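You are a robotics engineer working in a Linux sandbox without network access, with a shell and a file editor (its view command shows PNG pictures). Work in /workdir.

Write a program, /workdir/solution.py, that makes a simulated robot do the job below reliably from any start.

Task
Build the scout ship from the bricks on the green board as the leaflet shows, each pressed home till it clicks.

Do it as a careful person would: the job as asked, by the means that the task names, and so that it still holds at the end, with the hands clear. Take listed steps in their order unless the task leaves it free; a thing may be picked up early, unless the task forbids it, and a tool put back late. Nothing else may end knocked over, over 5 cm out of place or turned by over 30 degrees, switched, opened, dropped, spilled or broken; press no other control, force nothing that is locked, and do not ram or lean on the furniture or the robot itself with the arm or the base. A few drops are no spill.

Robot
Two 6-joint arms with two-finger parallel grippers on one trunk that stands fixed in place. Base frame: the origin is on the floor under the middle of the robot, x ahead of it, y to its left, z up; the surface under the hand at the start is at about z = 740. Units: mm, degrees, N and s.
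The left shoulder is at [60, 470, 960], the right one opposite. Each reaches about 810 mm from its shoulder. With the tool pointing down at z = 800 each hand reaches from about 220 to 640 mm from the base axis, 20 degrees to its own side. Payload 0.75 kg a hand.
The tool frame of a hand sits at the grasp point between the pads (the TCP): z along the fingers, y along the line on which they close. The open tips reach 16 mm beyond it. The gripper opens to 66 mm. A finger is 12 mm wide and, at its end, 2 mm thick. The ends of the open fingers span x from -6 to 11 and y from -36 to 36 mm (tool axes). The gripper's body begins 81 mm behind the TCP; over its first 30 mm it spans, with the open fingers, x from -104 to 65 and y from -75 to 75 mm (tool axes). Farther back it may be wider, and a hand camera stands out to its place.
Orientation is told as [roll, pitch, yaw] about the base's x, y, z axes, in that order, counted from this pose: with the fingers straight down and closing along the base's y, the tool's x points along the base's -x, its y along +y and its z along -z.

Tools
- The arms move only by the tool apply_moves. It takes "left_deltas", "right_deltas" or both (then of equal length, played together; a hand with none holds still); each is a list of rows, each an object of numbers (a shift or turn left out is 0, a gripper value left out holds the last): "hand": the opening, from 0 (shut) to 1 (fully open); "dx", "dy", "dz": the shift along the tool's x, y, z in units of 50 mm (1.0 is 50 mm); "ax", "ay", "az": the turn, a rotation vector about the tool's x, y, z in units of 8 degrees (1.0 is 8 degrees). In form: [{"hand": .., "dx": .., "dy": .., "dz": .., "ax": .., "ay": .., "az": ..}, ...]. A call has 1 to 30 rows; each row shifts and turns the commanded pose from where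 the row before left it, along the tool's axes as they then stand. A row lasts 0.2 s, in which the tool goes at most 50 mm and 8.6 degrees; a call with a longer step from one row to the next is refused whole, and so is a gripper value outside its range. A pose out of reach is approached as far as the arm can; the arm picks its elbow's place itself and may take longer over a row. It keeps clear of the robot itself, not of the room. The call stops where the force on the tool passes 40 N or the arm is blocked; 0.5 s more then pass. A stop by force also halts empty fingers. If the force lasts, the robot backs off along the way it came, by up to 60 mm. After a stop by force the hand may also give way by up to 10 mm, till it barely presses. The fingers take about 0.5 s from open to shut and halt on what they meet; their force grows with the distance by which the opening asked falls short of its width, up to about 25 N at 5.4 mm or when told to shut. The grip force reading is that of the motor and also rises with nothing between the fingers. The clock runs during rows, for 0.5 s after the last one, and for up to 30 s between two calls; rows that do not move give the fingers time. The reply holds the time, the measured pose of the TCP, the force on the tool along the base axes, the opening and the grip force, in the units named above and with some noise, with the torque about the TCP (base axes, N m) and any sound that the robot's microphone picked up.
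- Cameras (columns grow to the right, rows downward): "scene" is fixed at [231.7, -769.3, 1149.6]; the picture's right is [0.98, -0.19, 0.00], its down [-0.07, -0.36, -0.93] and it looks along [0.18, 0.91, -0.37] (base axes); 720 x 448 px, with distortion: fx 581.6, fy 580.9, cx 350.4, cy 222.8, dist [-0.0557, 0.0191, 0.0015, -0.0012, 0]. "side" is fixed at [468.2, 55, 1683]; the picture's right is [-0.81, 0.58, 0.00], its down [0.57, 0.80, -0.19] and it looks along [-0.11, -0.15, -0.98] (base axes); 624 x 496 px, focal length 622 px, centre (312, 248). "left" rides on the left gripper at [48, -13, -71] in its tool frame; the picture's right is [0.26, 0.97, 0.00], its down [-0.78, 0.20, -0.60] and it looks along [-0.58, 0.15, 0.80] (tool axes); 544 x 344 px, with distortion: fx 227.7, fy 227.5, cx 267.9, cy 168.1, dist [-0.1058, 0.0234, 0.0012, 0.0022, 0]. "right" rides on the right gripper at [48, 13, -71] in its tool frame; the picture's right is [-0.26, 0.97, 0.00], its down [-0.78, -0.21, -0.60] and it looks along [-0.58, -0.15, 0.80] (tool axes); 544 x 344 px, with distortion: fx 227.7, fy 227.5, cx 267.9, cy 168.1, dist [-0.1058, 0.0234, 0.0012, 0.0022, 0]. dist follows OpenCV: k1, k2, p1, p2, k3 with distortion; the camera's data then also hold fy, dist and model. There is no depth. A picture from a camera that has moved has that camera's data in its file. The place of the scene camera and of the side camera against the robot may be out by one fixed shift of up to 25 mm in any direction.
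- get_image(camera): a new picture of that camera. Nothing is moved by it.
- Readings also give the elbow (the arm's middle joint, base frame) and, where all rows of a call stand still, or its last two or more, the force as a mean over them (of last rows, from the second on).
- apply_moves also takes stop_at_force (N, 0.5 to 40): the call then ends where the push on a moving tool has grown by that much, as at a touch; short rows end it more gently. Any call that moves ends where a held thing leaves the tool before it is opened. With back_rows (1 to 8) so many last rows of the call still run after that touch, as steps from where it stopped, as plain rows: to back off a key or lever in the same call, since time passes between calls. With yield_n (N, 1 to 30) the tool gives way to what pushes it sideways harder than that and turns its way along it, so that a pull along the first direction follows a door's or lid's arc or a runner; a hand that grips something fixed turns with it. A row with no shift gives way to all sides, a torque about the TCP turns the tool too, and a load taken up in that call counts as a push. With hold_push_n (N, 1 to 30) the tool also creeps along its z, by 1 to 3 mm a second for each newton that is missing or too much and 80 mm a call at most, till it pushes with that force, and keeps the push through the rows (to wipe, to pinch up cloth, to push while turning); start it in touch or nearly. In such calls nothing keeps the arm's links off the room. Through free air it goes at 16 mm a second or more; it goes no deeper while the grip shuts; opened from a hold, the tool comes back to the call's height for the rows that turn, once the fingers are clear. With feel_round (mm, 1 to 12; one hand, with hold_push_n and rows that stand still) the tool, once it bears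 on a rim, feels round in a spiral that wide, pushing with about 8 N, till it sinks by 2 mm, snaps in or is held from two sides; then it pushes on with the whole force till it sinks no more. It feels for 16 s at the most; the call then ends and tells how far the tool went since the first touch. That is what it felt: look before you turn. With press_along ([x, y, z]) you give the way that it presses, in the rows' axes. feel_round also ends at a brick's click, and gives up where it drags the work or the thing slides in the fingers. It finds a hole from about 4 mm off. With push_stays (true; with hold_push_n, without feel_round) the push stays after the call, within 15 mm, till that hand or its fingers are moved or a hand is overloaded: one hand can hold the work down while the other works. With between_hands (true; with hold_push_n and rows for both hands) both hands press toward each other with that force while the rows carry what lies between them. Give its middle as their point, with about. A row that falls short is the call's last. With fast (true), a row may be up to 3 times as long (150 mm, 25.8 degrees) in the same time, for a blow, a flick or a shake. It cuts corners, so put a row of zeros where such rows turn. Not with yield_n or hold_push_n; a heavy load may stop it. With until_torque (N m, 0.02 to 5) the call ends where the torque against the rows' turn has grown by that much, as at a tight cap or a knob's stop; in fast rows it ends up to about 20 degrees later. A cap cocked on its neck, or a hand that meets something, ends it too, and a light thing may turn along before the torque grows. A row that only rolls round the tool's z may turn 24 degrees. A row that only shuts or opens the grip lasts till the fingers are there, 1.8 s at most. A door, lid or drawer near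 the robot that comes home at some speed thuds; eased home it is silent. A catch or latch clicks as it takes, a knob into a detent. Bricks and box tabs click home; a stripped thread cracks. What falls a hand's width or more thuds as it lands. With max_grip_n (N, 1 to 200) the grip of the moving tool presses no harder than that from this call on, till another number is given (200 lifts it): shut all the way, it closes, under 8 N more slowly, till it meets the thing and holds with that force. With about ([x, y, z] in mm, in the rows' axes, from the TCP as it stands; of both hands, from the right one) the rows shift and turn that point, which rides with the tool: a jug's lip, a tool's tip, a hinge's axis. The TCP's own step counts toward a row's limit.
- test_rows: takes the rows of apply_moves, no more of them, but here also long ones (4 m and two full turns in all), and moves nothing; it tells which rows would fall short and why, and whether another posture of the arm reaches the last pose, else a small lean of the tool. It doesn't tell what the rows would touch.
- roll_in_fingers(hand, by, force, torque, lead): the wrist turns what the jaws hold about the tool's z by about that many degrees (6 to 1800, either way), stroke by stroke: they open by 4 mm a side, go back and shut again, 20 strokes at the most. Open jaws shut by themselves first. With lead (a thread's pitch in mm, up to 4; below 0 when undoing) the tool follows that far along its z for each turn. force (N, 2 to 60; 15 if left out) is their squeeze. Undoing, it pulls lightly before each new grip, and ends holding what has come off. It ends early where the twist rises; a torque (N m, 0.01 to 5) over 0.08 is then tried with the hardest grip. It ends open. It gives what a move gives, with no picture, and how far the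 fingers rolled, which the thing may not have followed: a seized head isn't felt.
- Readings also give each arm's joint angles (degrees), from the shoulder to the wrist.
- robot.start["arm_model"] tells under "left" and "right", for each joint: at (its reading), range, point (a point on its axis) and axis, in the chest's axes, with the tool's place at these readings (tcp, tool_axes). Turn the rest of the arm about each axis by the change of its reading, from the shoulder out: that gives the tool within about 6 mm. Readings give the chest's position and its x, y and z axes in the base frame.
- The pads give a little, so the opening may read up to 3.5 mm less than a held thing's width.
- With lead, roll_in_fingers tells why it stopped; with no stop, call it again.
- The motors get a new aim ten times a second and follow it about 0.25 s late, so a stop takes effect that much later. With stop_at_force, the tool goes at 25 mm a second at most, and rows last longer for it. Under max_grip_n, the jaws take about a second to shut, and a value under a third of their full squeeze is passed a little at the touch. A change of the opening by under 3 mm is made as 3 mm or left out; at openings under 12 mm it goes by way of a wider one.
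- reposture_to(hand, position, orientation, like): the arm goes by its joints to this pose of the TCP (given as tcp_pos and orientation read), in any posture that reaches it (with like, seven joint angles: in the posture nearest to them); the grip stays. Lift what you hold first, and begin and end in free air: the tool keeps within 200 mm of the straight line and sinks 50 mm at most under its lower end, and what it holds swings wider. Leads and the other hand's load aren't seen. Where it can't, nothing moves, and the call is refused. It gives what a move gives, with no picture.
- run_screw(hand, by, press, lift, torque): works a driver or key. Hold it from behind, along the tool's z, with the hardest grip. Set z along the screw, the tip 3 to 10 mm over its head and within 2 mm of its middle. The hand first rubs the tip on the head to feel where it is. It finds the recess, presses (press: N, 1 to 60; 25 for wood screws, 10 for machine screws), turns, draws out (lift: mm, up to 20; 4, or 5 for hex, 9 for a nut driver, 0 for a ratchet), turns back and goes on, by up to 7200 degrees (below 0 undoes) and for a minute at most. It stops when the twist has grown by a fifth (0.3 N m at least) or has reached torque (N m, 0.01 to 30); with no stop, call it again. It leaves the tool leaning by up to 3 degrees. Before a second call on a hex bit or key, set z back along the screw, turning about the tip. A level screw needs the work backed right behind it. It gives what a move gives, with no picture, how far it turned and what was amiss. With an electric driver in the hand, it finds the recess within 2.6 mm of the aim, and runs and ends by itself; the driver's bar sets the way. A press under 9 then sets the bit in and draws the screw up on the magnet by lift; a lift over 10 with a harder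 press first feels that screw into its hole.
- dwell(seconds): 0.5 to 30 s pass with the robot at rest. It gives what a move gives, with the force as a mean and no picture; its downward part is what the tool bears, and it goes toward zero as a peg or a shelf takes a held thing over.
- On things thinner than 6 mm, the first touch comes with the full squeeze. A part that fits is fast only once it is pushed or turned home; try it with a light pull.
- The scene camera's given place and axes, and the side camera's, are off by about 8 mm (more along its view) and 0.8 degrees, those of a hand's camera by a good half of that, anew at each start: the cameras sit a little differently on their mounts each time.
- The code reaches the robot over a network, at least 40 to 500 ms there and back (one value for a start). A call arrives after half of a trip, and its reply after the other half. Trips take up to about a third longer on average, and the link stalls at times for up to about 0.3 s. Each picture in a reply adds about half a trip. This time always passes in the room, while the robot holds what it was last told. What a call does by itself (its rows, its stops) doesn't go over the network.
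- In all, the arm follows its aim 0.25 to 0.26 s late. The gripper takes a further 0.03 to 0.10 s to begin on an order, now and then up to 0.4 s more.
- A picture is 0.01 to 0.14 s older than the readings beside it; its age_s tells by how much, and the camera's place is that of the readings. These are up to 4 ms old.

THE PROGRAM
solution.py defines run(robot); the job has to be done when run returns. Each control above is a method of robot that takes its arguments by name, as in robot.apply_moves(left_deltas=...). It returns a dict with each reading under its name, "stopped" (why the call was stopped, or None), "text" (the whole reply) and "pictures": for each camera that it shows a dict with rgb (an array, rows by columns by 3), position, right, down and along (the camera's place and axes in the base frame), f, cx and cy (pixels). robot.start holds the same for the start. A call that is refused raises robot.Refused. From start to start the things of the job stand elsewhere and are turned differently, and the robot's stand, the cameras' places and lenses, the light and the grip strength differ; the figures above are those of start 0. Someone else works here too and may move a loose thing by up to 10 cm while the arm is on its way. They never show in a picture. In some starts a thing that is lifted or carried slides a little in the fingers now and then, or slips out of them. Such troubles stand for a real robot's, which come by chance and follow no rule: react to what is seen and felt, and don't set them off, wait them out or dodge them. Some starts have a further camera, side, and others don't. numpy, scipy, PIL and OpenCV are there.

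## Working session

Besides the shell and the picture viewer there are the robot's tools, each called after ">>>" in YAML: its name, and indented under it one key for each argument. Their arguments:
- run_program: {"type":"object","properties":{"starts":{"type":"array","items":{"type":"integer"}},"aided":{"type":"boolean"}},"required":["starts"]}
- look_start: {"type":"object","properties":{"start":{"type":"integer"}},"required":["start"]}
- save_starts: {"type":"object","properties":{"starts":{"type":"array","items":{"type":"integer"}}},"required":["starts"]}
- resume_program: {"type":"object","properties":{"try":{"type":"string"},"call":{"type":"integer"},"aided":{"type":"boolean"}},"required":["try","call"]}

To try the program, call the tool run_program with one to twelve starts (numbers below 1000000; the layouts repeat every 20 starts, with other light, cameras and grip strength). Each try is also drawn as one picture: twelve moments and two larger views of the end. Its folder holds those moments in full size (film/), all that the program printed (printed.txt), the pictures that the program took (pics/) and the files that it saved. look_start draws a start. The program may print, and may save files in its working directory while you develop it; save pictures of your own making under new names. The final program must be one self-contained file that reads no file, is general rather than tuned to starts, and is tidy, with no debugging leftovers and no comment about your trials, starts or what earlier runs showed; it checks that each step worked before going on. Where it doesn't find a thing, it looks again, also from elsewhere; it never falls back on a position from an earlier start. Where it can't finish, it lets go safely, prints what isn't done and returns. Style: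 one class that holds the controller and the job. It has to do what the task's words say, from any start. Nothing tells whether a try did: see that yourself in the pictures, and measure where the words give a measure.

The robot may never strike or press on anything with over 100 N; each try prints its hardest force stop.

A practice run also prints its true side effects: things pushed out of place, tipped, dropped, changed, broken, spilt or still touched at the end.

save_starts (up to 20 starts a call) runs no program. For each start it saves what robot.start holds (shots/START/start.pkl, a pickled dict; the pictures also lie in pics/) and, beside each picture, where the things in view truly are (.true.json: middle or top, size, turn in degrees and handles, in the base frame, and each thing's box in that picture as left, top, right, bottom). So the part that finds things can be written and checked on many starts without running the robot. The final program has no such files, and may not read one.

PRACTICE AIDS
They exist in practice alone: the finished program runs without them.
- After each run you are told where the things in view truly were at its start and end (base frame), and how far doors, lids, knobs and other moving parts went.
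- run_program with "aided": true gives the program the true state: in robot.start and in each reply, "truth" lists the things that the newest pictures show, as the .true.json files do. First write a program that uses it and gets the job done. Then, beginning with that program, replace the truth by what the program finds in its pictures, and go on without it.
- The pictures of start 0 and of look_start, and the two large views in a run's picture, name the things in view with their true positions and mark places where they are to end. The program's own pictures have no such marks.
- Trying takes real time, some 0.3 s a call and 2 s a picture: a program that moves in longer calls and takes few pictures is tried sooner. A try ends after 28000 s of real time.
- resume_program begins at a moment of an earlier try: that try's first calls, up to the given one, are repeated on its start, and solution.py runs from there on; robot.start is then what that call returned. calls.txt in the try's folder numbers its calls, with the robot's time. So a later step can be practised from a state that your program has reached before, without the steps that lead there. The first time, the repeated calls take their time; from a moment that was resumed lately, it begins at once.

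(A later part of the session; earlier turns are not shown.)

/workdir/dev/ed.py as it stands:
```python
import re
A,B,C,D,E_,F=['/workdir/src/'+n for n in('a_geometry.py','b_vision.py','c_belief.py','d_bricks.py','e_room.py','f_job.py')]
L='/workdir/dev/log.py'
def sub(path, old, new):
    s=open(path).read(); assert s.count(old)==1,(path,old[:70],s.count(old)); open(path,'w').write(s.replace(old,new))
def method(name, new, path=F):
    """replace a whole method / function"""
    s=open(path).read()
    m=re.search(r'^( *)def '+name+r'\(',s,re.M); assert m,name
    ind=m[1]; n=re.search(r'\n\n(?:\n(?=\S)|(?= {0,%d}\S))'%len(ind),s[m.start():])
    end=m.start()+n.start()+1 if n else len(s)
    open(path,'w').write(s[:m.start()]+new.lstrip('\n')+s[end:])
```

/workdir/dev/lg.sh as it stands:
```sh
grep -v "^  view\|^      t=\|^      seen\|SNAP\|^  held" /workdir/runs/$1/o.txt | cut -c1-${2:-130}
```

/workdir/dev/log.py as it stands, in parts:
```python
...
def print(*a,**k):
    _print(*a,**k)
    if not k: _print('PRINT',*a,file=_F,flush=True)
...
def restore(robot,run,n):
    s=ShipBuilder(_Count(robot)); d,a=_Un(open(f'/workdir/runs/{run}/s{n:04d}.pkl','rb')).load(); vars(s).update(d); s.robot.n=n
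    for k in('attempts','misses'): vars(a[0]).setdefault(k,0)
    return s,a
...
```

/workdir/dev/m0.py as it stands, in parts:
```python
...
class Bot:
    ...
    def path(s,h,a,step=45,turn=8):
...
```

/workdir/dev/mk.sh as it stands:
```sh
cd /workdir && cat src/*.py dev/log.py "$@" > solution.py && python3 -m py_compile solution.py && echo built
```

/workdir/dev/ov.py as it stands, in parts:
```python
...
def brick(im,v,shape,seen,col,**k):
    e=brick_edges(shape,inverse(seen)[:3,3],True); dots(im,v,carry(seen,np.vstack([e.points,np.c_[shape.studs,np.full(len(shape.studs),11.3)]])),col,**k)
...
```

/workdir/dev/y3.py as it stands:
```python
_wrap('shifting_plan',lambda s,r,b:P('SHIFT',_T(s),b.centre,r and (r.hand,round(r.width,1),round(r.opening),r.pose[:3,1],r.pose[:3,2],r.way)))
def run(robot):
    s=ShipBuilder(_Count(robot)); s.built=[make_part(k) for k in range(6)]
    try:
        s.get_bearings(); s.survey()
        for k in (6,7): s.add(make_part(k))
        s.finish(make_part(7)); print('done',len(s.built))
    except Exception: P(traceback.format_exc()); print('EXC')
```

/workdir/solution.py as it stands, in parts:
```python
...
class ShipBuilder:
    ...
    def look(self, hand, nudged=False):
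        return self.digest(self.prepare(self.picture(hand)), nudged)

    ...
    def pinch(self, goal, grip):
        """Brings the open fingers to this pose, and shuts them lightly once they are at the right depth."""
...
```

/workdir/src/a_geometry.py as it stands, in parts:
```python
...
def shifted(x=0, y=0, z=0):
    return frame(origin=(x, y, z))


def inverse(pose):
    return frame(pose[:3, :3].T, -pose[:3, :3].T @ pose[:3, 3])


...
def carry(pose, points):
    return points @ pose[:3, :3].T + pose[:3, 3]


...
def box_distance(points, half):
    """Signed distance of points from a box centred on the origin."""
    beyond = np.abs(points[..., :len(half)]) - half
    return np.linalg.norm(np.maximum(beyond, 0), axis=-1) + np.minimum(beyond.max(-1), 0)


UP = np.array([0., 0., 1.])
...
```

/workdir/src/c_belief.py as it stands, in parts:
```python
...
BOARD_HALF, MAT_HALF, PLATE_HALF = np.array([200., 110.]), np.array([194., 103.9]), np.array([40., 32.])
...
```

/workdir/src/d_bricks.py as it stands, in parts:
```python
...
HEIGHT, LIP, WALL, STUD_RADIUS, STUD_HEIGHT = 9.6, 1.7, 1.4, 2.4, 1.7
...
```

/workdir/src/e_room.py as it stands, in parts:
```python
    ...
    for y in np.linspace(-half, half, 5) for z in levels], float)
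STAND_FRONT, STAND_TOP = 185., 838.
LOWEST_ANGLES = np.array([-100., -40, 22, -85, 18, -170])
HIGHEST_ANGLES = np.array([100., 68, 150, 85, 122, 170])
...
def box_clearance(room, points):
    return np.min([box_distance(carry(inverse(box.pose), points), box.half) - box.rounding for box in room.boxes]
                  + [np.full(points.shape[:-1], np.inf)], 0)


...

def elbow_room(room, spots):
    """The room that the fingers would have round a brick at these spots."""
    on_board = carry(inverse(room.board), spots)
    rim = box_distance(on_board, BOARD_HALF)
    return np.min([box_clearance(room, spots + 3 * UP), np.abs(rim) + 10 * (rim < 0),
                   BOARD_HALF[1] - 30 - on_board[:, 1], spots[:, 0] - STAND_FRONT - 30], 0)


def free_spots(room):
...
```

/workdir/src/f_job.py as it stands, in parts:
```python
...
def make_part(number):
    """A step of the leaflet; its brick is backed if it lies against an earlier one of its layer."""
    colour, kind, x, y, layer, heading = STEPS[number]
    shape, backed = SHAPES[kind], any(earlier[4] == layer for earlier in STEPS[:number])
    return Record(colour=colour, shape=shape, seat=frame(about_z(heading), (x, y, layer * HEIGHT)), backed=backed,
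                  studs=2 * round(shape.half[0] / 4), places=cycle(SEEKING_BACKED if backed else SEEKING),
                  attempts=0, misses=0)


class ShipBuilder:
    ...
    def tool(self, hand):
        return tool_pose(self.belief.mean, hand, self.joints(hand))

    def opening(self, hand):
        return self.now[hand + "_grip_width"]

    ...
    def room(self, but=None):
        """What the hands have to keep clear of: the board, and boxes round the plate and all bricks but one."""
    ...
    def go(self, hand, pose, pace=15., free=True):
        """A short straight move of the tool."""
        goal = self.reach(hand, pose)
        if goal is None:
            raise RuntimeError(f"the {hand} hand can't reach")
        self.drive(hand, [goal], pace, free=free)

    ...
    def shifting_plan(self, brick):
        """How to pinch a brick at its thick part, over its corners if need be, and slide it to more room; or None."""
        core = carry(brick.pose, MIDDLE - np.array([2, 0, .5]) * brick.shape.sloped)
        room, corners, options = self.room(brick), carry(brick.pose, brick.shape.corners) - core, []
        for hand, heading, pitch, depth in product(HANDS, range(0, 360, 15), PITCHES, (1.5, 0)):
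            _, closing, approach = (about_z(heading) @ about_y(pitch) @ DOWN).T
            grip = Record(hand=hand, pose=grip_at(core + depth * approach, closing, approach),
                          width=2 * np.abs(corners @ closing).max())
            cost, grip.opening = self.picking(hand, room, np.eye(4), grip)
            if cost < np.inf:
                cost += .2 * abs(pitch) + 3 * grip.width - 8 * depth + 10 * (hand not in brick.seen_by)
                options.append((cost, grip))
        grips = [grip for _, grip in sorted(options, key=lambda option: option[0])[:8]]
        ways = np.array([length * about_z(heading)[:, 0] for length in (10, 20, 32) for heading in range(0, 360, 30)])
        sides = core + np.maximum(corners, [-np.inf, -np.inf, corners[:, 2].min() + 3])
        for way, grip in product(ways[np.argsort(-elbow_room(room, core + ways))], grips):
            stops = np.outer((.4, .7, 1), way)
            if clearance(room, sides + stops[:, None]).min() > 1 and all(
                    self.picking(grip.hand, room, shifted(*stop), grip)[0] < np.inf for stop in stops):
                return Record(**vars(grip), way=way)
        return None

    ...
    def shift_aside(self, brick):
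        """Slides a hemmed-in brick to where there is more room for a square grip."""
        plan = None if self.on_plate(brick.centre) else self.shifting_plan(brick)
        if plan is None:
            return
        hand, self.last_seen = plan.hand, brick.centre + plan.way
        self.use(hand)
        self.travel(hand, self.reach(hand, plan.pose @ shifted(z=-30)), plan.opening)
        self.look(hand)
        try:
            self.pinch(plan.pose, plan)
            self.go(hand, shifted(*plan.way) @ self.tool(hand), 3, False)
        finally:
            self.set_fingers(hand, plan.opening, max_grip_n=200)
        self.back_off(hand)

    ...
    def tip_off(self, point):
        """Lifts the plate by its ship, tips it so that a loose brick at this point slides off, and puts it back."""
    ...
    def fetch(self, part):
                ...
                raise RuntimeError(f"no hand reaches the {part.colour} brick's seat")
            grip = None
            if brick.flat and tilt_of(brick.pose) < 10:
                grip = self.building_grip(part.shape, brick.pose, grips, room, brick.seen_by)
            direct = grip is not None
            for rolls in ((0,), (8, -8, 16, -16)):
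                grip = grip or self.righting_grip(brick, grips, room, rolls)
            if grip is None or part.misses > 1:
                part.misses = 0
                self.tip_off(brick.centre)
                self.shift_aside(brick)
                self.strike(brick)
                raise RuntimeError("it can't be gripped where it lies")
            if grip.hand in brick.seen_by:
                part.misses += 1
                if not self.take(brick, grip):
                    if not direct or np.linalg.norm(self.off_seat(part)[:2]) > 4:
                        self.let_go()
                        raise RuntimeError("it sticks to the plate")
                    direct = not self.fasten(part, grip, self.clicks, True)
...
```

View /workdir/view/s14.png

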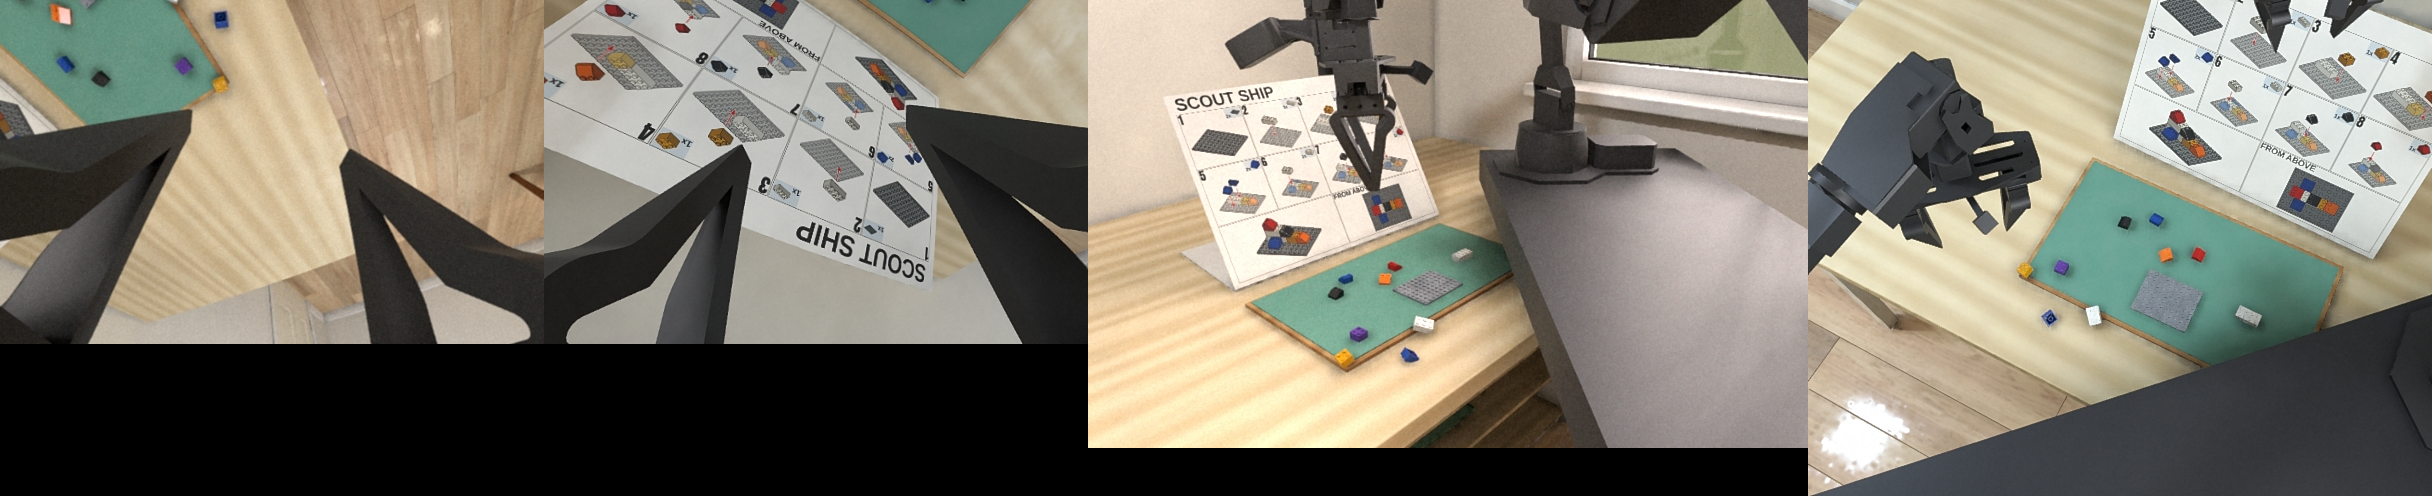

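```bash
cd /workdir; python3 - <<'E'
import sys; sys.path.insert(0,'dev')
from ed import *
sub(E_,'''STAND_FRONT, STAND_TOP = 185., 838.
''','''# The robot's stand in the base frame, and how far the table reaches before the board's middle.
STAND_FRONT, STAND_TOP, TABLE_FRONT = 185., 838., 220.
''')
method('elbow_room','''
def elbow_room(room, spots):
    """The room round a brick at these spots: from the boxes, the board's rim, the leaflet, the edge and the stand."""
    on_board = carry(inverse(room.board), spots)
    rim, depth = box_distance(on_board, BOARD_HALF), on_board[:, 1]
    return np.min([box_clearance(room, spots + 3 * UP), np.abs(rim) + 10 * (rim < 0), BOARD_HALF[1] - 30 - depth,
                   depth + TABLE_FRONT - 8, spots[:, 0] - STAND_FRONT - 30], 0)
''',E_)
sub(F,'''            self.go(hand, shifted(*plan.way) @ self.tool(hand), 3, False)
''','''            if self.opening(hand) > HEIGHT:
                self.go(hand, shifted(*plan.way) @ self.tool(hand), 3, False)
''')
sub(F,'''                  attempts=0, misses=0)''','''                  attempts=0, misses=0, blocked=0)''')
sub(F,'''                part.misses = 0
                self.tip_off(brick.centre)
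                self.shift_aside(brick)
''','''                part.misses, part.blocked = 0, part.blocked + 1
                self.tip_off(brick.centre)
                if part.blocked > 2:
                    self.shift_aside(brick)
''')
sub(L,"('attempts','misses')","('attempts','misses','blocked')")
E
diff -r bak/src_060 src; awk 'length>120' src/*.py; sh dev/mk.sh dev/y3.py
```

```text
diff -r bak/src_060/e_room.py src/e_room.py
8c8,9
< STAND_FRONT, STAND_TOP = 185., 838.
---
> # The robot's stand in the base frame, and how far the table reaches before the board's middle.
> STAND_FRONT, STAND_TOP, TABLE_FRONT = 185., 838., 220.
149a151,158
> def elbow_room(room, spots):
>     """The room round a brick at these spots: from the boxes, the board's rim, the leaflet, the edge and the stand."""
>     on_board = carry(inverse(room.board), spots)
>     rim, depth = box_distance(on_board, BOARD_HALF), on_board[:, 1]
>     return np.min([box_clearance(room, spots + 3 * UP), np.abs(rim) + 10 * (rim < 0), BOARD_HALF[1] - 30 - depth,
>                    depth + TABLE_FRONT - 8, spots[:, 0] - STAND_FRONT - 30], 0)
> 
> 
153,158c162,165
<     on_board = carry(inverse(room.board), spots)
<     rim = box_distance(on_board, BOARD_HALF)
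<     spots[rim > 0, 2] = TABLE_TOP
<     gaps = np.min([box_clearance(room, spots + 3 * UP), np.abs(rim) + 10 * (rim < 0),
<                    BOARD_HALF[1] - 30 - on_board[:, 1]], 0)
<     keep = (gaps > 24) & ((rim < 0) | (np.abs(spots[:, 1]) < 130))
---
>     off_board = box_distance(carry(inverse(room.board), spots), BOARD_HALF) > 0
>     spots[off_board, 2] = TABLE_TOP
>     gaps = elbow_room(room, spots)
>     keep = (gaps > 24) & (~off_board | (np.abs(spots[:, 1]) < 130))
diff -r bak/src_060/f_job.py src/f_job.py
28c28
<                   attempts=0, misses=0)
---
>                   attempts=0, misses=0, blocked=0)
609a610,631
>     def shifting_plan(self, brick):
>         """How to pinch a brick at its thick part, over its corners if need be, and slide it to more room; or None."""
>         core = carry(brick.pose, MIDDLE - np.array([2, 0, .5]) * brick.shape.sloped)
>         room, corners, options = self.room(brick), carry(brick.pose, brick.shape.corners) - core, []
>         for hand, heading, pitch, depth in product(HANDS, range(0, 360, 15), PITCHES, (1.5, 0)):
>             _, closing, approach = (about_z(heading) @ about_y(pitch) @ DOWN).T
>             grip = Record(hand=hand, pose=grip_at(core + depth * approach, closing, approach),
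>                           width=2 * np.abs(corners @ closing).max())
>             cost, grip.opening = self.picking(hand, room, np.eye(4), grip)
>             if cost < np.inf:
>                 cost += .2 * abs(pitch) + 3 * grip.width - 8 * depth + 10 * (hand not in brick.seen_by)
>                 options.append((cost, grip))
>         grips = [grip for _, grip in sorted(options, key=lambda option: option[0])[:8]]
>         ways = np.array([length * about_z(heading)[:, 0] for length in (10, 20, 32) for heading in range(0, 360, 30)])
>         sides = core + np.maximum(corners, [-np.inf, -np.inf, corners[:, 2].min() + 3])
>         for way, grip in product(ways[np.argsort(-elbow_room(room, core + ways))], grips):
>             stops = np.outer((.4, .7, 1), way)
>             if clearance(room, sides + stops[:, None]).min() > 1 and all(
>                     self.picking(grip.hand, room, shifted(*stop), grip)[0] < np.inf for stop in stops):
>                 return Record(**vars(grip), way=way)
>         return None
> 
629,631c651,653
<     def close_on(self, brick, pose, grip):
<         """Shuts the fingers on a brick that lies at this pose, once they are at the right depth."""
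<         hand, goal, short = grip.hand, pose @ grip.pose, 1.3
---
>     def pinch(self, goal, grip):
>         """Brings the open fingers to this pose, and shuts them lightly once they are at the right depth."""
>         hand, short = grip.hand, 1.3
648a671,675
> 
>     def close_on(self, brick, pose, grip):
>         """Grips a brick that lies at this pose."""
>         hand = grip.hand
>         self.pinch(pose @ grip.pose, grip)
713a741,757
>     def shift_aside(self, brick):
>         """Slides a hemmed-in brick to where there is more room for a square grip."""
>         plan = None if self.on_plate(brick.centre) else self.shifting_plan(brick)
>         if plan is None:
>             return
>         hand, self.last_seen = plan.hand, brick.centre + plan.way
>         self.use(hand)
>         self.travel(hand, self.reach(hand, plan.pose @ shifted(z=-30)), plan.opening)
>         self.look(hand)
>         try:
>             self.pinch(plan.pose, plan)
>             if self.opening(hand) > HEIGHT:
>                 self.go(hand, shifted(*plan.way) @ self.tool(hand), 3, False)
>         finally:
>             self.set_fingers(hand, plan.opening, max_grip_n=200)
>         self.back_off(hand)
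> 
1010c1054
<                 part.misses = 0
---
>                 part.misses, part.blocked = 0, part.blocked + 1
1011a1056,1057
>                 if part.blocked > 2:
>                     self.shift_aside(brick)
built
```

>>> resume_program:
  try: "060_start207"
  call: 393

```text
start 207: the program ran to its end; ended at 783 s after 178 calls; force stops 0; side effects: none; picture: runs/065_start207/film.png
truly, at the start (base frame, mm): grey base plate middle [331.0, -110.0, 750.0], turned -89.0 degrees; white two-by-four brick middle [384.0, -221.0, 754.0], turned 171.0 degrees; yellow two-by-two brick middle [366.0, 133.0, 746.0], turned 92.0 degrees; orange two-by-two sloped brick middle [397.0, -123.0, 754.0], turned -13.0 degrees; blue two-by-two sloped brick middle [428.0, 165.0, 746.0], turned -166.0 degrees; blue two-by-two sloped brick middle [372.0, -38.0, 754.0], turned -158.0 degrees; white two-by-three brick middle [269.0, -3.0, 752.0], turned 66.0 degrees; black two-by-two sloped brick middle [267.0, -65.0, 751.0], turned -127.0 degrees; red two-by-two sloped brick middle [440.0, -173.0, 754.0], turned 22.0 degrees; building board middle [380.0, -110.0, 744.0], turned -90.0 degrees; scout ship leaflet middle [636.0, -217.0, 873.0], turned -82.0 degrees; purple two-by-two brick middle [306.0, 41.0, 754.0], turned -86.0 degrees
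truly, at the end (base frame, mm): grey base plate middle [328.0, -111.0, 750.0], turned -86.0 degrees; white two-by-four brick middle [329.0, -127.0, 757.0], turned -86.0 degrees; yellow two-by-two brick middle [327.0, -103.0, 757.0], turned -176.0 degrees; orange two-by-two sloped brick middle [326.0, -87.0, 757.0], turned 94.0 degrees; blue two-by-two sloped brick middle [345.0, -126.0, 757.0], turned 4.0 degrees; blue two-by-two sloped brick middle [313.0, -128.0, 757.0], turned -176.0 degrees; white two-by-three brick middle [329.0, -131.0, 766.0], turned -86.0 degrees; black two-by-two sloped brick middle [328.0, -111.0, 766.0], turned 94.0 degrees; red two-by-two sloped brick middle [329.0, -135.0, 776.0], turned 94.0 degrees; building board middle [380.0, -110.0, 744.0], turned -90.0 degrees; scout ship leaflet middle [636.0, -217.0, 873.0], turned -82.0 degrees; purple two-by-two brick middle [306.0, 40.0, 754.0], turned -86.0 degrees
black brick: it can't be gripped where it lies
black brick: it can't be gripped where it lies
black brick: the right hand was stopped on its way
black brick: it can't be gripped where it lies
done 8
```

```bash
cd /workdir; cat src/*.py > solution.py; sh dev/lg.sh 065_start207 | sed 's/np.float64//g' | sed -n 6,32p
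```

```text
===== black [0.  0.  9.6] t=579
  fit black [214.97 -34.31 744.98] (63, True, 0, -132, 'slope', 999)
PRINT black brick: it can't be gripped where it lies
RECOVER t=587
  fit black [214.55 -34.3  744.92] (62, True, 0, -132, 'slope', 999)
PRINT black brick: it can't be gripped where it lies
RECOVER t=605
  fit black [214.81 -34.32 744.85] (64, True, 0, -132, 'slope', 999)
SHIFT t=623 [214.81 -34.32 744.85] ('right', (25.3), 39, array([-0., -1.,  0.]), array([-0.21,  0.  , -0.98]), array([27
    fingers 0 20.5 z 744.13
    t=641 ['stopped in row 6 (right hand): the held thing left the tool; the commanded pose is now the measured one']
    fingers 39 38.9 z 742.59
PRINT black brick: the right hand was stopped on its way
RECOVER t=642
SHIFT t=644 [214.81 -34.32 744.85] ('right', (25.3), 39, array([-0., -1.,  0.]), array([-0.21,  0.  , -0.98]), array([27
    fingers 0 15.4 z 744.4
    fingers 39 39.3 z 742.63
PRINT black brick: it can't be gripped where it lies
RECOVER t=662
  fit black [244.22 -17.49 744.9 ] (64, True, 0, -179, 'slope', 999)
TAKE t=680 black right cost 8 open 30 tooltilt 8 q [  65.   45.   80.    9.   60. -119.] want [ -6.07   0.   -21.08   0.     8.   
    close goal z 745.33
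    fingers 0 15.4 z 746.09
    fingers 0 14.7 z 746.19
  grip 32 0 [-0.27  0.33 -0.53] 14.7
  lifted True
HOVER t=697
```

```bash
cd /workdir; python3 - <<'E'
import sys; sys.path.insert(0,'dev')
from ed import *
sub(F,'''        self.look(hand)
        try:
            self.pinch(plan.pose, plan)
''','''        self.look(hand)
        brick.seen_by = set()
        try:
            self.pinch(plan.pose, plan)
''')
E
cat src/*.py > solution.py; python3 -m py_compile solution.py && python3 -m pyflakes solution.py 2>&1 | head -3; awk 'length>120' solution.py; grep -nE "open\(|pickle|truth|import " solution.py; rm -rf bak/src_066; cp -r src bak/src_066; cp solution.py bak/solution_066.py; wc -l solution.py
```

```text
python3.13: No module named pyflakes
6:from itertools import cycle, islice, product
7:from types import SimpleNamespace as Record
9:import cv2
10:import numpy as np
11:from scipy.spatial.transform import Rotation
2242 solution.py
```

>>> run_program:
  starts: [213,214,215,216,217,218,219,220,221,224,227,229]

```text
start 213: the program ran to its end; ended at 782 s after 490 calls; force stops 0; side effects: none; picture: runs/066_start213/film.png
truly, at the start (base frame, mm): grey base plate middle [381.0, -10.0, 750.0], turned -89.0 degrees; white two-by-four brick middle [316.0, 70.0, 751.0], turned -130.0 degrees; yellow two-by-two brick middle [392.0, 134.0, 754.0], turned -168.0 degrees; orange two-by-two sloped brick middle [448.0, -94.0, 754.0], turned 32.0 degrees; blue two-by-two sloped brick middle [434.0, 261.0, 746.0], turned 55.0 degrees; blue two-by-two sloped brick middle [363.0, 54.0, 754.0], turned 65.0 degrees; white two-by-three brick middle [311.0, -105.0, 746.0], turned -88.0 degrees; black two-by-two sloped brick middle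 [459.0, 95.0, 754.0], turned 95.0 degrees; red two-by-two sloped brick middle [406.0, 66.0, 754.0], turned -89.0 degrees; building board middle [430.0, -10.0, 744.0], turned -90.0 degrees; purple two-by-two brick middle [356.0, 140.0, 754.0], turned -86.0 degrees; scout ship leaflet middle [710.0, 34.0, 873.0], turned -99.0 degrees
truly, at the end (base frame, mm): grey base plate middle [387.0, 1.0, 750.0], turned -90.0 degrees; white two-by-four brick middle [386.0, -31.0, 757.0], turned 90.0 degrees; yellow two-by-two brick middle [392.0, 134.0, 754.0], turned -168.0 degrees; orange two-by-two sloped brick middle [448.0, -94.0, 754.0], turned 32.0 degrees; blue two-by-two sloped brick middle [434.0, 261.0, 746.0], turned 55.0 degrees; blue two-by-two sloped brick middle [363.0, 54.0, 754.0], turned 65.0 degrees; white two-by-three brick middle [311.0, -105.0, 746.0], turned -88.0 degrees; black two-by-two sloped brick middle [459.0, 95.0, 754.0], turned 95.0 degrees; red two-by-two sloped brick middle [406.0, 66.0, 754.0], turned -88.0 degrees; purple two-by-two brick middle [356.0, 140.0, 754.0], turned -86.0 degrees
white brick: it sticks to the plate but doesn't click
white brick: it sticks to the plate
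white brick: it sticks to the plate
white brick: it can't be gripped where it lies
white brick: it sticks to the plate
white brick: it sticks to the plate
white brick: it can't be gripped where it lies
white brick: it sticks to the plate
white brick: it sticks to the plate
white brick: it can't be gripped where it lies
white brick: it sticks to the plate
white brick: it sticks to the plate
the white brick could not be built in
Not done: these bricks are not built in: white, yellow, orange, blue, blue, white, black, red.

start 214: the program ran to its end; ended at 704 s after 448 calls; force stops 0; side effects: none; picture: runs/066_start214/film.png
truly, at the start (base frame, mm): grey base plate middle [298.0, -170.0, 750.0], turned -134.0 degrees; white two-by-four brick middle [241.0, -265.0, 754.0], turned -136.0 degrees; yellow two-by-two brick middle [399.0, 3.0, 754.0], turned -55.0 degrees; orange two-by-two sloped brick middle [360.0, -190.0, 754.0], turned 86.0 degrees; blue two-by-two sloped brick middle [325.0, -11.0, 743.0], turned -158.0 degrees; blue two-by-two sloped brick middle [418.0, -197.0, 754.0], turned -51.0 degrees; white two-by-three brick middle [306.0, -69.0, 750.0], turned -3.0 degrees; black two-by-two sloped brick middle [427.0, -152.0, 754.0], turned 50.0 degrees; red two-by-two sloped brick middle [346.0, -235.0, 754.0], turned -133.0 degrees; purple two-by-two brick middle [386.0, -46.0, 754.0], turned -131.0 degrees; scout ship leaflet middle [487.0, -395.0, 873.0], turned -137.0 degrees; building board middle [332.0, -205.0, 744.0], turned -135.0 degrees
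truly, at the end (base frame, mm): grey base plate middle [294.0, -171.0, 750.0], turned -133.0 degrees; white two-by-four brick middle [283.0, -182.0, 757.0], turned -133.0 degrees; yellow two-by-two brick middle [299.0, -165.0, 757.0], turned -43.0 degrees; orange two-by-two sloped brick middle [310.0, -153.0, 757.0], turned 47.0 degrees; blue two-by-two sloped brick middle [295.0, -193.0, 757.0], turned -43.0 degrees; blue two-by-two sloped brick middle [271.0, -172.0, 757.0], turned 137.0 degrees; white two-by-three brick middle [280.0, -185.0, 766.0], turned 47.0 degrees; black two-by-two sloped brick middle [294.0, -171.0, 766.0], turned 48.0 degrees; red two-by-two sloped brick middle [278.0, -188.0, 776.0], turned 47.0 degrees; scout ship leaflet middle [487.0, -395.0, 873.0], turned -137.0 degrees; building board middle [332.0, -205.0, 744.0], turned -135.0 degrees; purple two-by-two brick middle [386.0, -47.0, 754.0], turned -131.0 degrees
The scout ship is built.

start 215: the program ran to its end; ended at 768 s after 589 calls; force stops 2, the hardest at 46 N; side effects: none; picture: runs/066_start215/film.png
truly, at the start (base frame, mm): grey base plate middle [407.0, -71.0, 750.0], turned -38.0 degrees; white two-by-four brick middle [462.0, -176.0, 754.0], turned 31.0 degrees; yellow two-by-two brick middle [412.0, 188.0, 746.0], turned 35.0 degrees; orange two-by-two sloped brick middle [509.0, -59.0, 754.0], turned 88.0 degrees; blue two-by-two sloped brick middle [463.0, 90.0, 754.0], turned -83.0 degrees; blue two-by-two sloped brick middle [519.0, -107.0, 754.0], turned -101.0 degrees; white two-by-three brick middle [474.0, 32.0, 754.0], turned -151.0 degrees; black two-by-two sloped brick middle [422.0, 50.0, 754.0], turned 11.0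 degrees; red two-by-two sloped brick middle [512.0, -143.0, 754.0], turned -92.0 degrees; purple two-by-two brick middle [406.0, 90.0, 754.0], turned -86.0 degrees; building board middle [480.0, -60.0, 744.0], turned -90.0 degrees; scout ship leaflet middle [752.0, -13.0, 873.0], turned -96.0 degrees
truly, at the end (base frame, mm): grey base plate middle [420.0, -49.0, 750.0], turned -36.0 degrees; white two-by-four brick middle [407.0, -40.0, 757.0], turned -36.0 degrees; yellow two-by-two brick middle [427.0, -54.0, 757.0], turned 144.0 degrees; orange two-by-two sloped brick middle [440.0, -63.0, 757.0], turned -36.0 degrees; blue two-by-two sloped brick middle [398.0, -53.0, 757.0], turned -126.0 degrees; blue two-by-two sloped brick middle [417.0, -27.0, 757.0], turned 54.0 degrees; white two-by-three brick middle [404.0, -37.0, 766.0], turned -36.0 degrees; black two-by-two sloped brick middle [420.0, -49.0, 766.0], turned -36.0 degrees; red two-by-two sloped brick middle [401.0, -35.0, 776.0], turned -36.0 degrees; purple two-by-two brick middle [407.0, 91.0, 754.0], turned -86.0 degrees
The scout ship is built.

start 216: the program ran to its end; ended at 923 s after 713 calls; force stops 0; side effects: none; picture: runs/066_start216/film.png
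truly, at the start (base frame, mm): grey base plate middle [331.0, 90.0, 750.0], turned -89.0 degrees; white two-by-four brick middle [394.0, -17.0, 754.0], turned -44.0 degrees; yellow two-by-two brick middle [427.0, 342.0, 746.0], turned 150.0 degrees; orange two-by-two sloped brick middle [388.0, 93.0, 754.0], turned 7.0 degrees; blue two-by-two sloped brick middle [324.0, 283.0, 754.0], turned -159.0 degrees; blue two-by-two sloped brick middle [434.0, 73.0, 754.0], turned 35.0 degrees; white two-by-three brick middle [257.0, -31.0, 748.0], turned -79.0 degrees; black two-by-two sloped brick middle [309.0, 182.0, 754.0], turned 174.0 degrees; red two-by-two sloped brick middle [376.0, 27.0, 754.0], turned -4.0 degrees; building board middle [380.0, 90.0, 744.0], turned -90.0 degrees; purple two-by-two brick middle [306.0, 241.0, 754.0], turned -86.0 degrees; scout ship leaflet middle [652.0, 141.0, 873.0], turned -80.0 degrees
truly, at the end (base frame, mm): grey base plate middle [328.0, 76.0, 750.0], turned -88.0 degrees; white two-by-four brick middle [329.0, 60.0, 757.0], turned -88.0 degrees; yellow two-by-two brick middle [328.0, 84.0, 757.0], turned -178.0 degrees; orange two-by-two sloped brick middle [327.0, 100.0, 757.0], turned 92.0 degrees; blue two-by-two sloped brick middle [345.0, 61.0, 757.0], turned 2.0 degrees; blue two-by-two sloped brick middle [313.0, 60.0, 757.0], turned -178.0 degrees; white two-by-three brick middle [329.0, 56.0, 766.0], turned -88.0 degrees; black two-by-two sloped brick middle [328.0, 76.0, 766.0], turned 92.0 degrees; red two-by-two sloped brick middle [329.0, 52.0, 776.0], turned 92.0 degrees; purple two-by-two brick middle [307.0, 236.0, 754.0], turned -86.0 degrees; building board middle [382.0, 86.0, 744.0], turned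 -90.0 degrees
white brick: the white brick isn't where it was
The scout ship is built.

start 217: the program ran to its end; ended at 754 s after 506 calls; force stops 0; side effects: none; picture: runs/066_start217/film.png
truly, at the start (base frame, mm): grey base plate middle [381.0, -10.0, 750.0], turned -89.0 degrees; white two-by-four brick middle [317.0, -95.0, 751.0], turned 57.0 degrees; yellow two-by-two brick middle [438.0, 227.0, 746.0], turned -130.0 degrees; orange two-by-two sloped brick middle [426.0, -81.0, 754.0], turned 67.0 degrees; blue two-by-two sloped brick middle [334.0, 195.0, 750.0], turned 99.0 degrees; blue two-by-two sloped brick middle [485.0, 76.0, 754.0], turned 19.0 degrees; white two-by-three brick middle [417.0, 81.0, 754.0], turned -104.0 degrees; black two-by-two sloped brick middle [304.0, 54.0, 748.0], turned -23.0 degrees; red two-by-two sloped brick middle [459.0, 33.0, 754.0], turned -78.0 degrees; building board middle [430.0, -10.0, 744.0], turned -90.0 degrees; purple two-by-two brick middle [356.0, 141.0, 754.0], turned -86.0 degrees; scout ship leaflet middle [680.0, -113.0, 873.0], turned -96.0 degrees
truly, at the end (base frame, mm): grey base plate middle [382.0, -12.0, 750.0], turned -89.0 degrees; white two-by-four brick middle [382.0, -28.0, 757.0], turned -89.0 degrees; yellow two-by-two brick middle [382.0, -4.0, 757.0], turned 1.0 degrees; orange two-by-two sloped brick middle [382.0, 12.0, 757.0], turned 91.0 degrees; blue two-by-two sloped brick middle [398.0, -28.0, 757.0], turned 1.0 degrees; blue two-by-two sloped brick middle [366.0, -28.0, 757.0], turned -180.0 degrees; white two-by-three brick middle [382.0, -32.0, 766.0], turned -89.0 degrees; black two-by-two sloped brick middle [382.0, -12.0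, 766.0], turned 91.0 degrees; red two-by-two sloped brick middle [382.0, -36.0, 776.0], turned 91.0 degrees; purple two-by-two brick middle [356.0, 141.0, 754.0], turned -86.0 degrees
blue brick: the blue brick can't be built in as it sits in the fingers
The scout ship is built.

start 218: the program ran to its end; ended at 740 s after 567 calls; force stops 0; side effects: none; picture: runs/066_start218/film.png
truly, at the start (base frame, mm): grey base plate middle [341.0, -37.0, 750.0], turned -14.0 degrees; white two-by-four brick middle [358.0, -217.0, 754.0], turned -91.0 degrees; yellow two-by-two brick middle [302.0, 144.0, 746.0], turned 110.0 degrees; orange two-by-two sloped brick middle [442.0, -155.0, 754.0], turned -28.0 degrees; blue two-by-two sloped brick middle [427.0, 139.0, 746.0], turned 12.0 degrees; blue two-by-two sloped brick middle [330.0, -127.0, 754.0], turned 52.0 degrees; white two-by-three brick middle [302.0, -182.0, 754.0], turned -25.0 degrees; black two-by-two sloped brick middle [409.0, -5.0, 754.0], turned 95.0 degrees; red two-by-two sloped brick middle [394.0, -189.0, 754.0], turned 24.0 degrees; purple two-by-two brick middle [306.0, 40.0, 754.0], turned -86.0 degrees; building board middle [380.0, -110.0, 744.0], turned -90.0 degrees; scout ship leaflet middle [657.0, -133.0, 873.0], turned -103.0 degrees
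truly, at the end (base frame, mm): grey base plate middle [340.0, -41.0, 750.0], turned -17.0 degrees; white two-by-four brick middle [324.0, -37.0, 757.0], turned 163.0 degrees; yellow two-by-two brick middle [347.0, -44.0, 757.0], turned 163.0 degrees; orange two-by-two sloped brick middle [363.0, -48.0, 757.0], turned -17.0 degrees; blue two-by-two sloped brick middle [320.0, -52.0, 757.0], turned -107.0 degrees; blue two-by-two sloped brick middle [329.0, -21.0, 757.0], turned 73.0 degrees; white two-by-three brick middle [321.0, -36.0, 766.0], turned -17.0 degrees; black two-by-two sloped brick middle [340.0, -41.0, 766.0], turned -17.0 degrees; red two-by-two sloped brick middle [317.0, -34.0, 776.0], turned -17.0 degrees; building board middle [380.0, -109.0, 744.0], turned -90.0 degrees; purple two-by-two brick middle [306.0, 41.0, 754.0], turned -86.0 degrees
blue brick: the left hand was stopped on its way
The scout ship is built.

start 219: the program ran to its end; ended at 668 s after 465 calls; force stops 1, the hardest at 40 N; side effects: none; picture: runs/066_start219/film.png
truly, at the start (base frame, mm): grey base plate middle [381.0, -10.0, 750.0], turned -89.0 degrees; white two-by-four brick middle [345.0, -106.0, 754.0], turned 160.0 degrees; yellow two-by-two brick middle [369.0, 200.0, 746.0], turned -105.0 degrees; orange two-by-two sloped brick middle [461.0, 59.0, 754.0], turned 55.0 degrees; blue two-by-two sloped brick middle [395.0, 241.0, 746.0], turned -51.0 degrees; blue two-by-two sloped brick middle [418.0, 62.0, 754.0], turned -114.0 degrees; white two-by-three brick middle [311.0, 7.0, 749.0], turned -129.0 degrees; black two-by-two sloped brick middle [439.0, -124.0, 754.0], turned -89.0 degrees; red two-by-two sloped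 brick middle [466.0, -23.0, 754.0], turned -178.0 degrees; purple two-by-two brick middle [356.0, 141.0, 754.0], turned -86.0 degrees; building board middle [430.0, -10.0, 744.0], turned -90.0 degrees
truly, at the end (base frame, mm): grey base plate middle [368.0, -6.0, 750.0], turned -87.0 degrees; white two-by-four brick middle [368.0, -22.0, 757.0], turned 93.0 degrees; yellow two-by-two brick middle [367.0, 2.0, 757.0], turned -86.0 degrees; orange two-by-two sloped brick middle [366.0, 18.0, 757.0], turned 93.0 degrees; blue two-by-two sloped brick middle [384.0, -21.0, 757.0], turned 3.0 degrees; blue two-by-two sloped brick middle [353.0, -23.0, 757.0], turned -177.0 degrees; white two-by-three brick middle [369.0, -26.0, 766.0], turned 93.0 degrees; black two-by-two sloped brick middle [367.0, -6.0, 766.0], turned 93.0 degrees; red two-by-two sloped brick middle [369.0, -30.0, 776.0], turned 94.0 degrees; purple two-by-two brick middle [356.0, 141.0, 754.0], turned -86.0 degrees
The scout ship is built.

start 220: the program ran to its end; ended at 746 s after 504 calls; force stops 0; side effects: none; picture: runs/066_start220/film.png
truly, at the start (base frame, mm): grey base plate middle [361.0, -111.0, 750.0], turned 82.0 degrees; white two-by-four brick middle [393.0, -221.0, 754.0], turned 28.0 degrees; yellow two-by-two brick middle [310.0, 10.0, 748.0], turned 104.0 degrees; orange two-by-two sloped brick middle [352.0, -30.0, 754.0], turned -170.0 degrees; blue two-by-two sloped brick middle [415.0, 157.0, 746.0], turned 103.0 degrees; blue two-by-two sloped brick middle [389.0, -29.0, 754.0], turned 103.0 degrees; white two-by-three brick middle [400.0, 8.0, 754.0], turned -159.0 degrees; black two-by-two sloped brick middle [445.0, -225.0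, 754.0], turned 122.0 degrees; red two-by-two sloped brick middle [467.0, -61.0, 754.0], turned 83.0 degrees; building board middle [430.0, -110.0, 744.0], turned -90.0 degrees; purple two-by-two brick middle [356.0, 40.0, 754.0], turned -86.0 degrees; scout ship leaflet middle [708.0, -94.0, 873.0], turned -92.0 degrees
truly, at the end (base frame, mm): grey base plate middle [356.0, -119.0, 750.0], turned 82.0 degrees; white two-by-four brick middle [354.0, -135.0, 757.0], turned 82.0 degrees; yellow two-by-two brick middle [358.0, -111.0, 757.0], turned 172.0 degrees; orange two-by-two sloped brick middle [360.0, -95.0, 757.0], turned 81.0 degrees; blue two-by-two sloped brick middle [370.0, -137.0, 757.0], turned -8.0 degrees; blue two-by-two sloped brick middle [338.0, -133.0, 757.0], turned 172.0 degrees; white two-by-three brick middle [353.0, -139.0, 766.0], turned 82.0 degrees; black two-by-two sloped brick middle [356.0, -119.0, 766.0], turned 82.0 degrees; red two-by-two sloped brick middle [353.0, -143.0, 776.0], turned 82.0 degrees; building board middle [430.0, -111.0, 744.0], turned -90.0 degrees; purple two-by-two brick middle [356.0, 40.0, 754.0], turned -86.0 degrees
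The scout ship is built.

start 221: the program ran to its end; ended at 720 s after 592 calls; force stops 0; side effects: none; picture: runs/066_start221/film.png
truly, at the start (base frame, mm): grey base plate middle [331.0, -110.0, 750.0], turned -89.0 degrees; white two-by-four brick middle [256.0, -66.0, 748.0], turned -87.0 degrees; yellow two-by-two brick middle [277.0, 87.0, 753.0], turned -19.0 degrees; orange two-by-two sloped brick middle [436.0, -183.0, 754.0], turned 158.0 degrees; blue two-by-two sloped brick middle [350.0, 140.0, 746.0], turned 96.0 degrees; blue two-by-two sloped brick middle [428.0, -78.0, 754.0], turned -95.0 degrees; white two-by-three brick middle [360.0, -6.0, 754.0], turned 146.0 degrees; black two-by-two sloped brick middle [335.0, -217.0, 754.0], turned 72.0 degrees; red two-by-two sloped brick middle [375.0, -181.0, 754.0], turned 141.0 degrees; purple two-by-two brick middle [306.0, 40.0, 754.0], turned -86.0 degrees; building board middle [380.0, -110.0, 744.0], turned -90.0 degrees
truly, at the end (base frame, mm): grey base plate middle [330.0, -112.0, 750.0], turned -90.0 degrees; white two-by-four brick middle [331.0, -128.0, 757.0], turned 90.0 degrees; yellow two-by-two brick middle [330.0, -104.0, 757.0], turned 90.0 degrees; orange two-by-two sloped brick middle [330.0, -88.0, 757.0], turned 91.0 degrees; blue two-by-two sloped brick middle [347.0, -128.0, 757.0], turned 0.0 degrees; blue two-by-two sloped brick middle [315.0, -128.0, 757.0], turned -179.0 degrees; white two-by-three brick middle [331.0, -132.0, 766.0], turned -90.0 degrees; black two-by-two sloped brick middle [330.0, -112.0, 766.0], turned 91.0 degrees; red two-by-two sloped brick middle [331.0, -136.0, 776.0], turned 90.0 degrees; building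 board middle [380.0, -110.0, 744.0], turned -90.0 degrees; purple two-by-two brick middle [306.0, 40.0, 754.0], turned -86.0 degrees
The scout ship is built.

start 224: the program ran to its end; ended at 753 s after 503 calls; force stops 0; side effects: none; picture: runs/066_start224/film.png
truly, at the start (base frame, mm): grey base plate middle [332.0, -123.0, 750.0], turned -88.0 degrees; white two-by-four brick middle [257.0, -106.0, 748.0], turned 83.0 degrees; yellow two-by-two brick middle [346.0, 133.0, 746.0], turned 146.0 degrees; orange two-by-two sloped brick middle [363.0, -38.0, 754.0], turned -56.0 degrees; blue two-by-two sloped brick middle [296.0, 100.0, 746.0], turned 74.0 degrees; blue two-by-two sloped brick middle [428.0, -196.0, 754.0], turned 31.0 degrees; white two-by-three brick middle [261.0, -153.0, 749.0], turned 109.0 degrees; black two-by-two sloped brick middle [279.0, -50.0, 754.0], turned -36.0 degrees; red two-by-two sloped brick middle [324.0, -55.0, 754.0], turned 3.0 degrees; purple two-by-two brick middle [306.0, 27.0, 754.0], turned -86.0 degrees; building board middle [381.0, -123.0, 744.0], turned -90.0 degrees; scout ship leaflet middle [634.0, -158.0, 873.0], turned -83.0 degrees
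truly, at the end (base frame, mm): grey base plate middle [331.0, -127.0, 750.0], turned -87.0 degrees; white two-by-four brick middle [332.0, -143.0, 757.0], turned 93.0 degrees; yellow two-by-two brick middle [331.0, -119.0, 757.0], turned 3.0 degrees; orange two-by-two sloped brick middle [330.0, -103.0, 757.0], turned 93.0 degrees; blue two-by-two sloped brick middle [348.0, -142.0, 757.0], turned 3.0 degrees; blue two-by-two sloped brick middle [316.0, -144.0, 757.0], turned -177.0 degrees; white two-by-three brick middle [332.0, -147.0, 766.0], turned 93.0 degrees; black two-by-two sloped brick middle [331.0, -127.0, 766.0], turned 93.0 degrees; red two-by-two sloped brick middle [333.0, -151.0, 776.0], turned 93.0 degrees; building board middle [380.0, -124.0, 744.0], turned -90.0 degrees; scout ship leaflet middle [634.0, -158.0, 873.0], turned -83.0 degrees; purple two-by-two brick middle [305.0, 26.0, 754.0], turned -86.0 degrees
The scout ship is built.

start 227: the program ran to its end; ended at 772 s after 499 calls; force stops 0; side effects: none; picture: runs/066_start227/film.png
truly, at the start (base frame, mm): grey base plate middle [331.0, -110.0, 750.0], turned -89.0 degrees; white two-by-four brick middle [384.0, -221.0, 754.0], turned 171.0 degrees; yellow two-by-two brick middle [366.0, 133.0, 746.0], turned 92.0 degrees; orange two-by-two sloped brick middle [397.0, -123.0, 754.0], turned -13.0 degrees; blue two-by-two sloped brick middle [428.0, 165.0, 746.0], turned -166.0 degrees; blue two-by-two sloped brick middle [372.0, -38.0, 754.0], turned -158.0 degrees; white two-by-three brick middle [269.0, -3.0, 752.0], turned 66.0 degrees; black two-by-two sloped brick middle [267.0, -65.0, 751.0], turned -127.0 degrees; red two-by-two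 sloped brick middle [440.0, -173.0, 754.0], turned 22.0 degrees; purple two-by-two brick middle [306.0, 40.0, 754.0], turned -86.0 degrees; building board middle [380.0, -110.0, 744.0], turned -90.0 degrees; scout ship leaflet middle [636.0, -217.0, 873.0], turned -82.0 degrees
truly, at the end (base frame, mm): grey base plate middle [325.0, -117.0, 750.0], turned -89.0 degrees; white two-by-four brick middle [326.0, -133.0, 757.0], turned -89.0 degrees; yellow two-by-two brick middle [325.0, -109.0, 757.0], turned -89.0 degrees; orange two-by-two sloped brick middle [325.0, -93.0, 757.0], turned 91.0 degrees; blue two-by-two sloped brick middle [342.0, -132.0, 757.0], turned 1.0 degrees; blue two-by-two sloped brick middle [310.0, -133.0, 757.0], turned -179.0 degrees; white two-by-three brick middle [326.0, -137.0, 766.0], turned -89.0 degrees; black two-by-two sloped brick middle [325.0, -117.0, 766.0], turned 91.0 degrees; red two-by-two sloped brick middle [326.0, -141.0, 776.0], turned 91.0 degrees; building board middle [380.0, -110.0, 744.0], turned -90.0 degrees; scout ship leaflet middle [636.0, -217.0, 873.0], turned -82.0 degrees; purple two-by-two brick middle [306.0, 40.0, 754.0], turned -86.0 degrees
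The scout ship is built.

start 229: the program ran to its end; ended at 654 s after 481 calls; force stops 0; side effects: none; picture: runs/066_start229/film.png
truly, at the start (base frame, mm): grey base plate middle [416.0, 116.0, 750.0], turned 161.0 degrees; white two-by-four brick middle [458.0, -17.0, 754.0], turned -91.0 degrees; yellow two-by-two brick middle [473.0, 215.0, 754.0], turned 149.0 degrees; orange two-by-two sloped brick middle [515.0, 5.0, 754.0], turned 125.0 degrees; blue two-by-two sloped brick middle [507.0, 262.0, 754.0], turned 11.0 degrees; blue two-by-two sloped brick middle [453.0, 47.0, 754.0], turned -122.0 degrees; white two-by-three brick middle [405.0, -16.0, 754.0], turned -88.0 degrees; black two-by-two sloped brick middle [509.0, 195.0, 754.0], turned 95.0 degrees; red two-by-two sloped brick middle [493.0, 47.0, 754.0], turned 147.0 degrees; purple two-by-two brick middle [406.0, 240.0, 754.0], turned -86.0 degrees; building board middle [480.0, 90.0, 744.0], turned -90.0 degrees
truly, at the end (base frame, mm): grey base plate middle [408.0, 113.0, 750.0], turned 158.0 degrees; white two-by-four brick middle [393.0, 119.0, 757.0], turned 158.0 degrees; yellow two-by-two brick middle [415.0, 110.0, 757.0], turned -112.0 degrees; orange two-by-two sloped brick middle [430.0, 104.0, 757.0], turned -22.0 degrees; blue two-by-two sloped brick middle [387.0, 104.0, 757.0], turned -112.0 degrees; blue two-by-two sloped brick middle [399.0, 134.0, 757.0], turned 68.0 degrees; white two-by-three brick middle [389.0, 120.0, 766.0], turned 158.0 degrees; black two-by-two sloped brick middle [408.0, 113.0, 766.0], turned -22.0 degrees; red two-by-two sloped brick middle [386.0, 122.0, 776.0], turned -22.0 degrees; purple two-by-two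 brick middle [405.0, 240.0, 754.0], turned -86.0 degrees; building board middle [479.0, 90.0, 744.0], turned -90.0 degrees
The scout ship is built.
```

```bash
cd /workdir; ls runs/066_start213/pics | grep png | head -60 | tr '\n' ' '; echo; grep -n get_image runs/066_start213/calls.txt | head -60 | awk '{printf "%s ", $2}'; python3 - <<'E'
import cv2,numpy as np,glob
fs=sorted(glob.glob('/workdir/runs/066_start213/pics/*.png'))
fs=[f for f in fs if not f.split('/')[-1].startswith('000')]
ts=[float(l.split()[1]) for l in open('/workdir/runs/066_start213/calls.txt') if 'get_image' in l]
print(len(fs),len(ts))
ims=[]
for f,t in list(zip(fs,ts))[13:37]:
    im=cv2.imread(f)[20:300,80:480].copy(); cv2.putText(im,f"{f.split('/')[-1]} {t}",(5,20),0,.6,(0,255,255),2); ims.append(im)
cv2.imwrite('/workdir/view/m213.png',np.vstack([np.hstack(ims[i:i+4]) for i in range(0,24,4)]))
E
```

```text
000_left.png 000_right.png 000_scene.png 000_side.png 006_left.png 010_right.png 012_right.png 015_right.png 017_right.png 019_right.png 022_right.png 024_right.png 029_left.png 031_left.png 034_left.png 036_left.png 040_right.png 043_right.png 047_left.png 049_left.png 054_left.png 074_left.png 076_left.png 086_right.png 089_right.png 093_right.png 103_right.png 105_right.png 113_right.png 116_right.png 119_right.png 130_right.png 133_right.png 135_right.png 166_right.png 167_right.png 180_right.png 186_right.png 187_right.png 199_right.png 206_right.png 207_right.png 229_right.png 235_right.png 236_right.png 249_right.png 259_right.png 261_right.png 263_right.png 265_right.png 267_right.png 271_right.png 281_right.png 291_right.png 293_right.png 295_right.png 297_right.png 299_right.png 303_right.png 313_right.png 
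6.3 12.1 15.3 19.7 21.9 23.7 28.3 33.1 41.6 46.0 53.1 56.2 65.9 68.6 75.4 79.4 94.9 115.5 118.0 135.0 139.6 149.7 160.4 163.2 171.9 175.9 180.3 193.0 198.1 200.6 234.0 235.0 249.3 257.6 258.6 273.1 280.9 282.0 306.9 315.3 316.2 331.3 343.7 348.4 350.6 352.6 356.6 367.7 380.6 392.6 396.9 399.0 401.1 405.1 415.9 428.9 441.3 445.6 447.8 449.9 112 112
```

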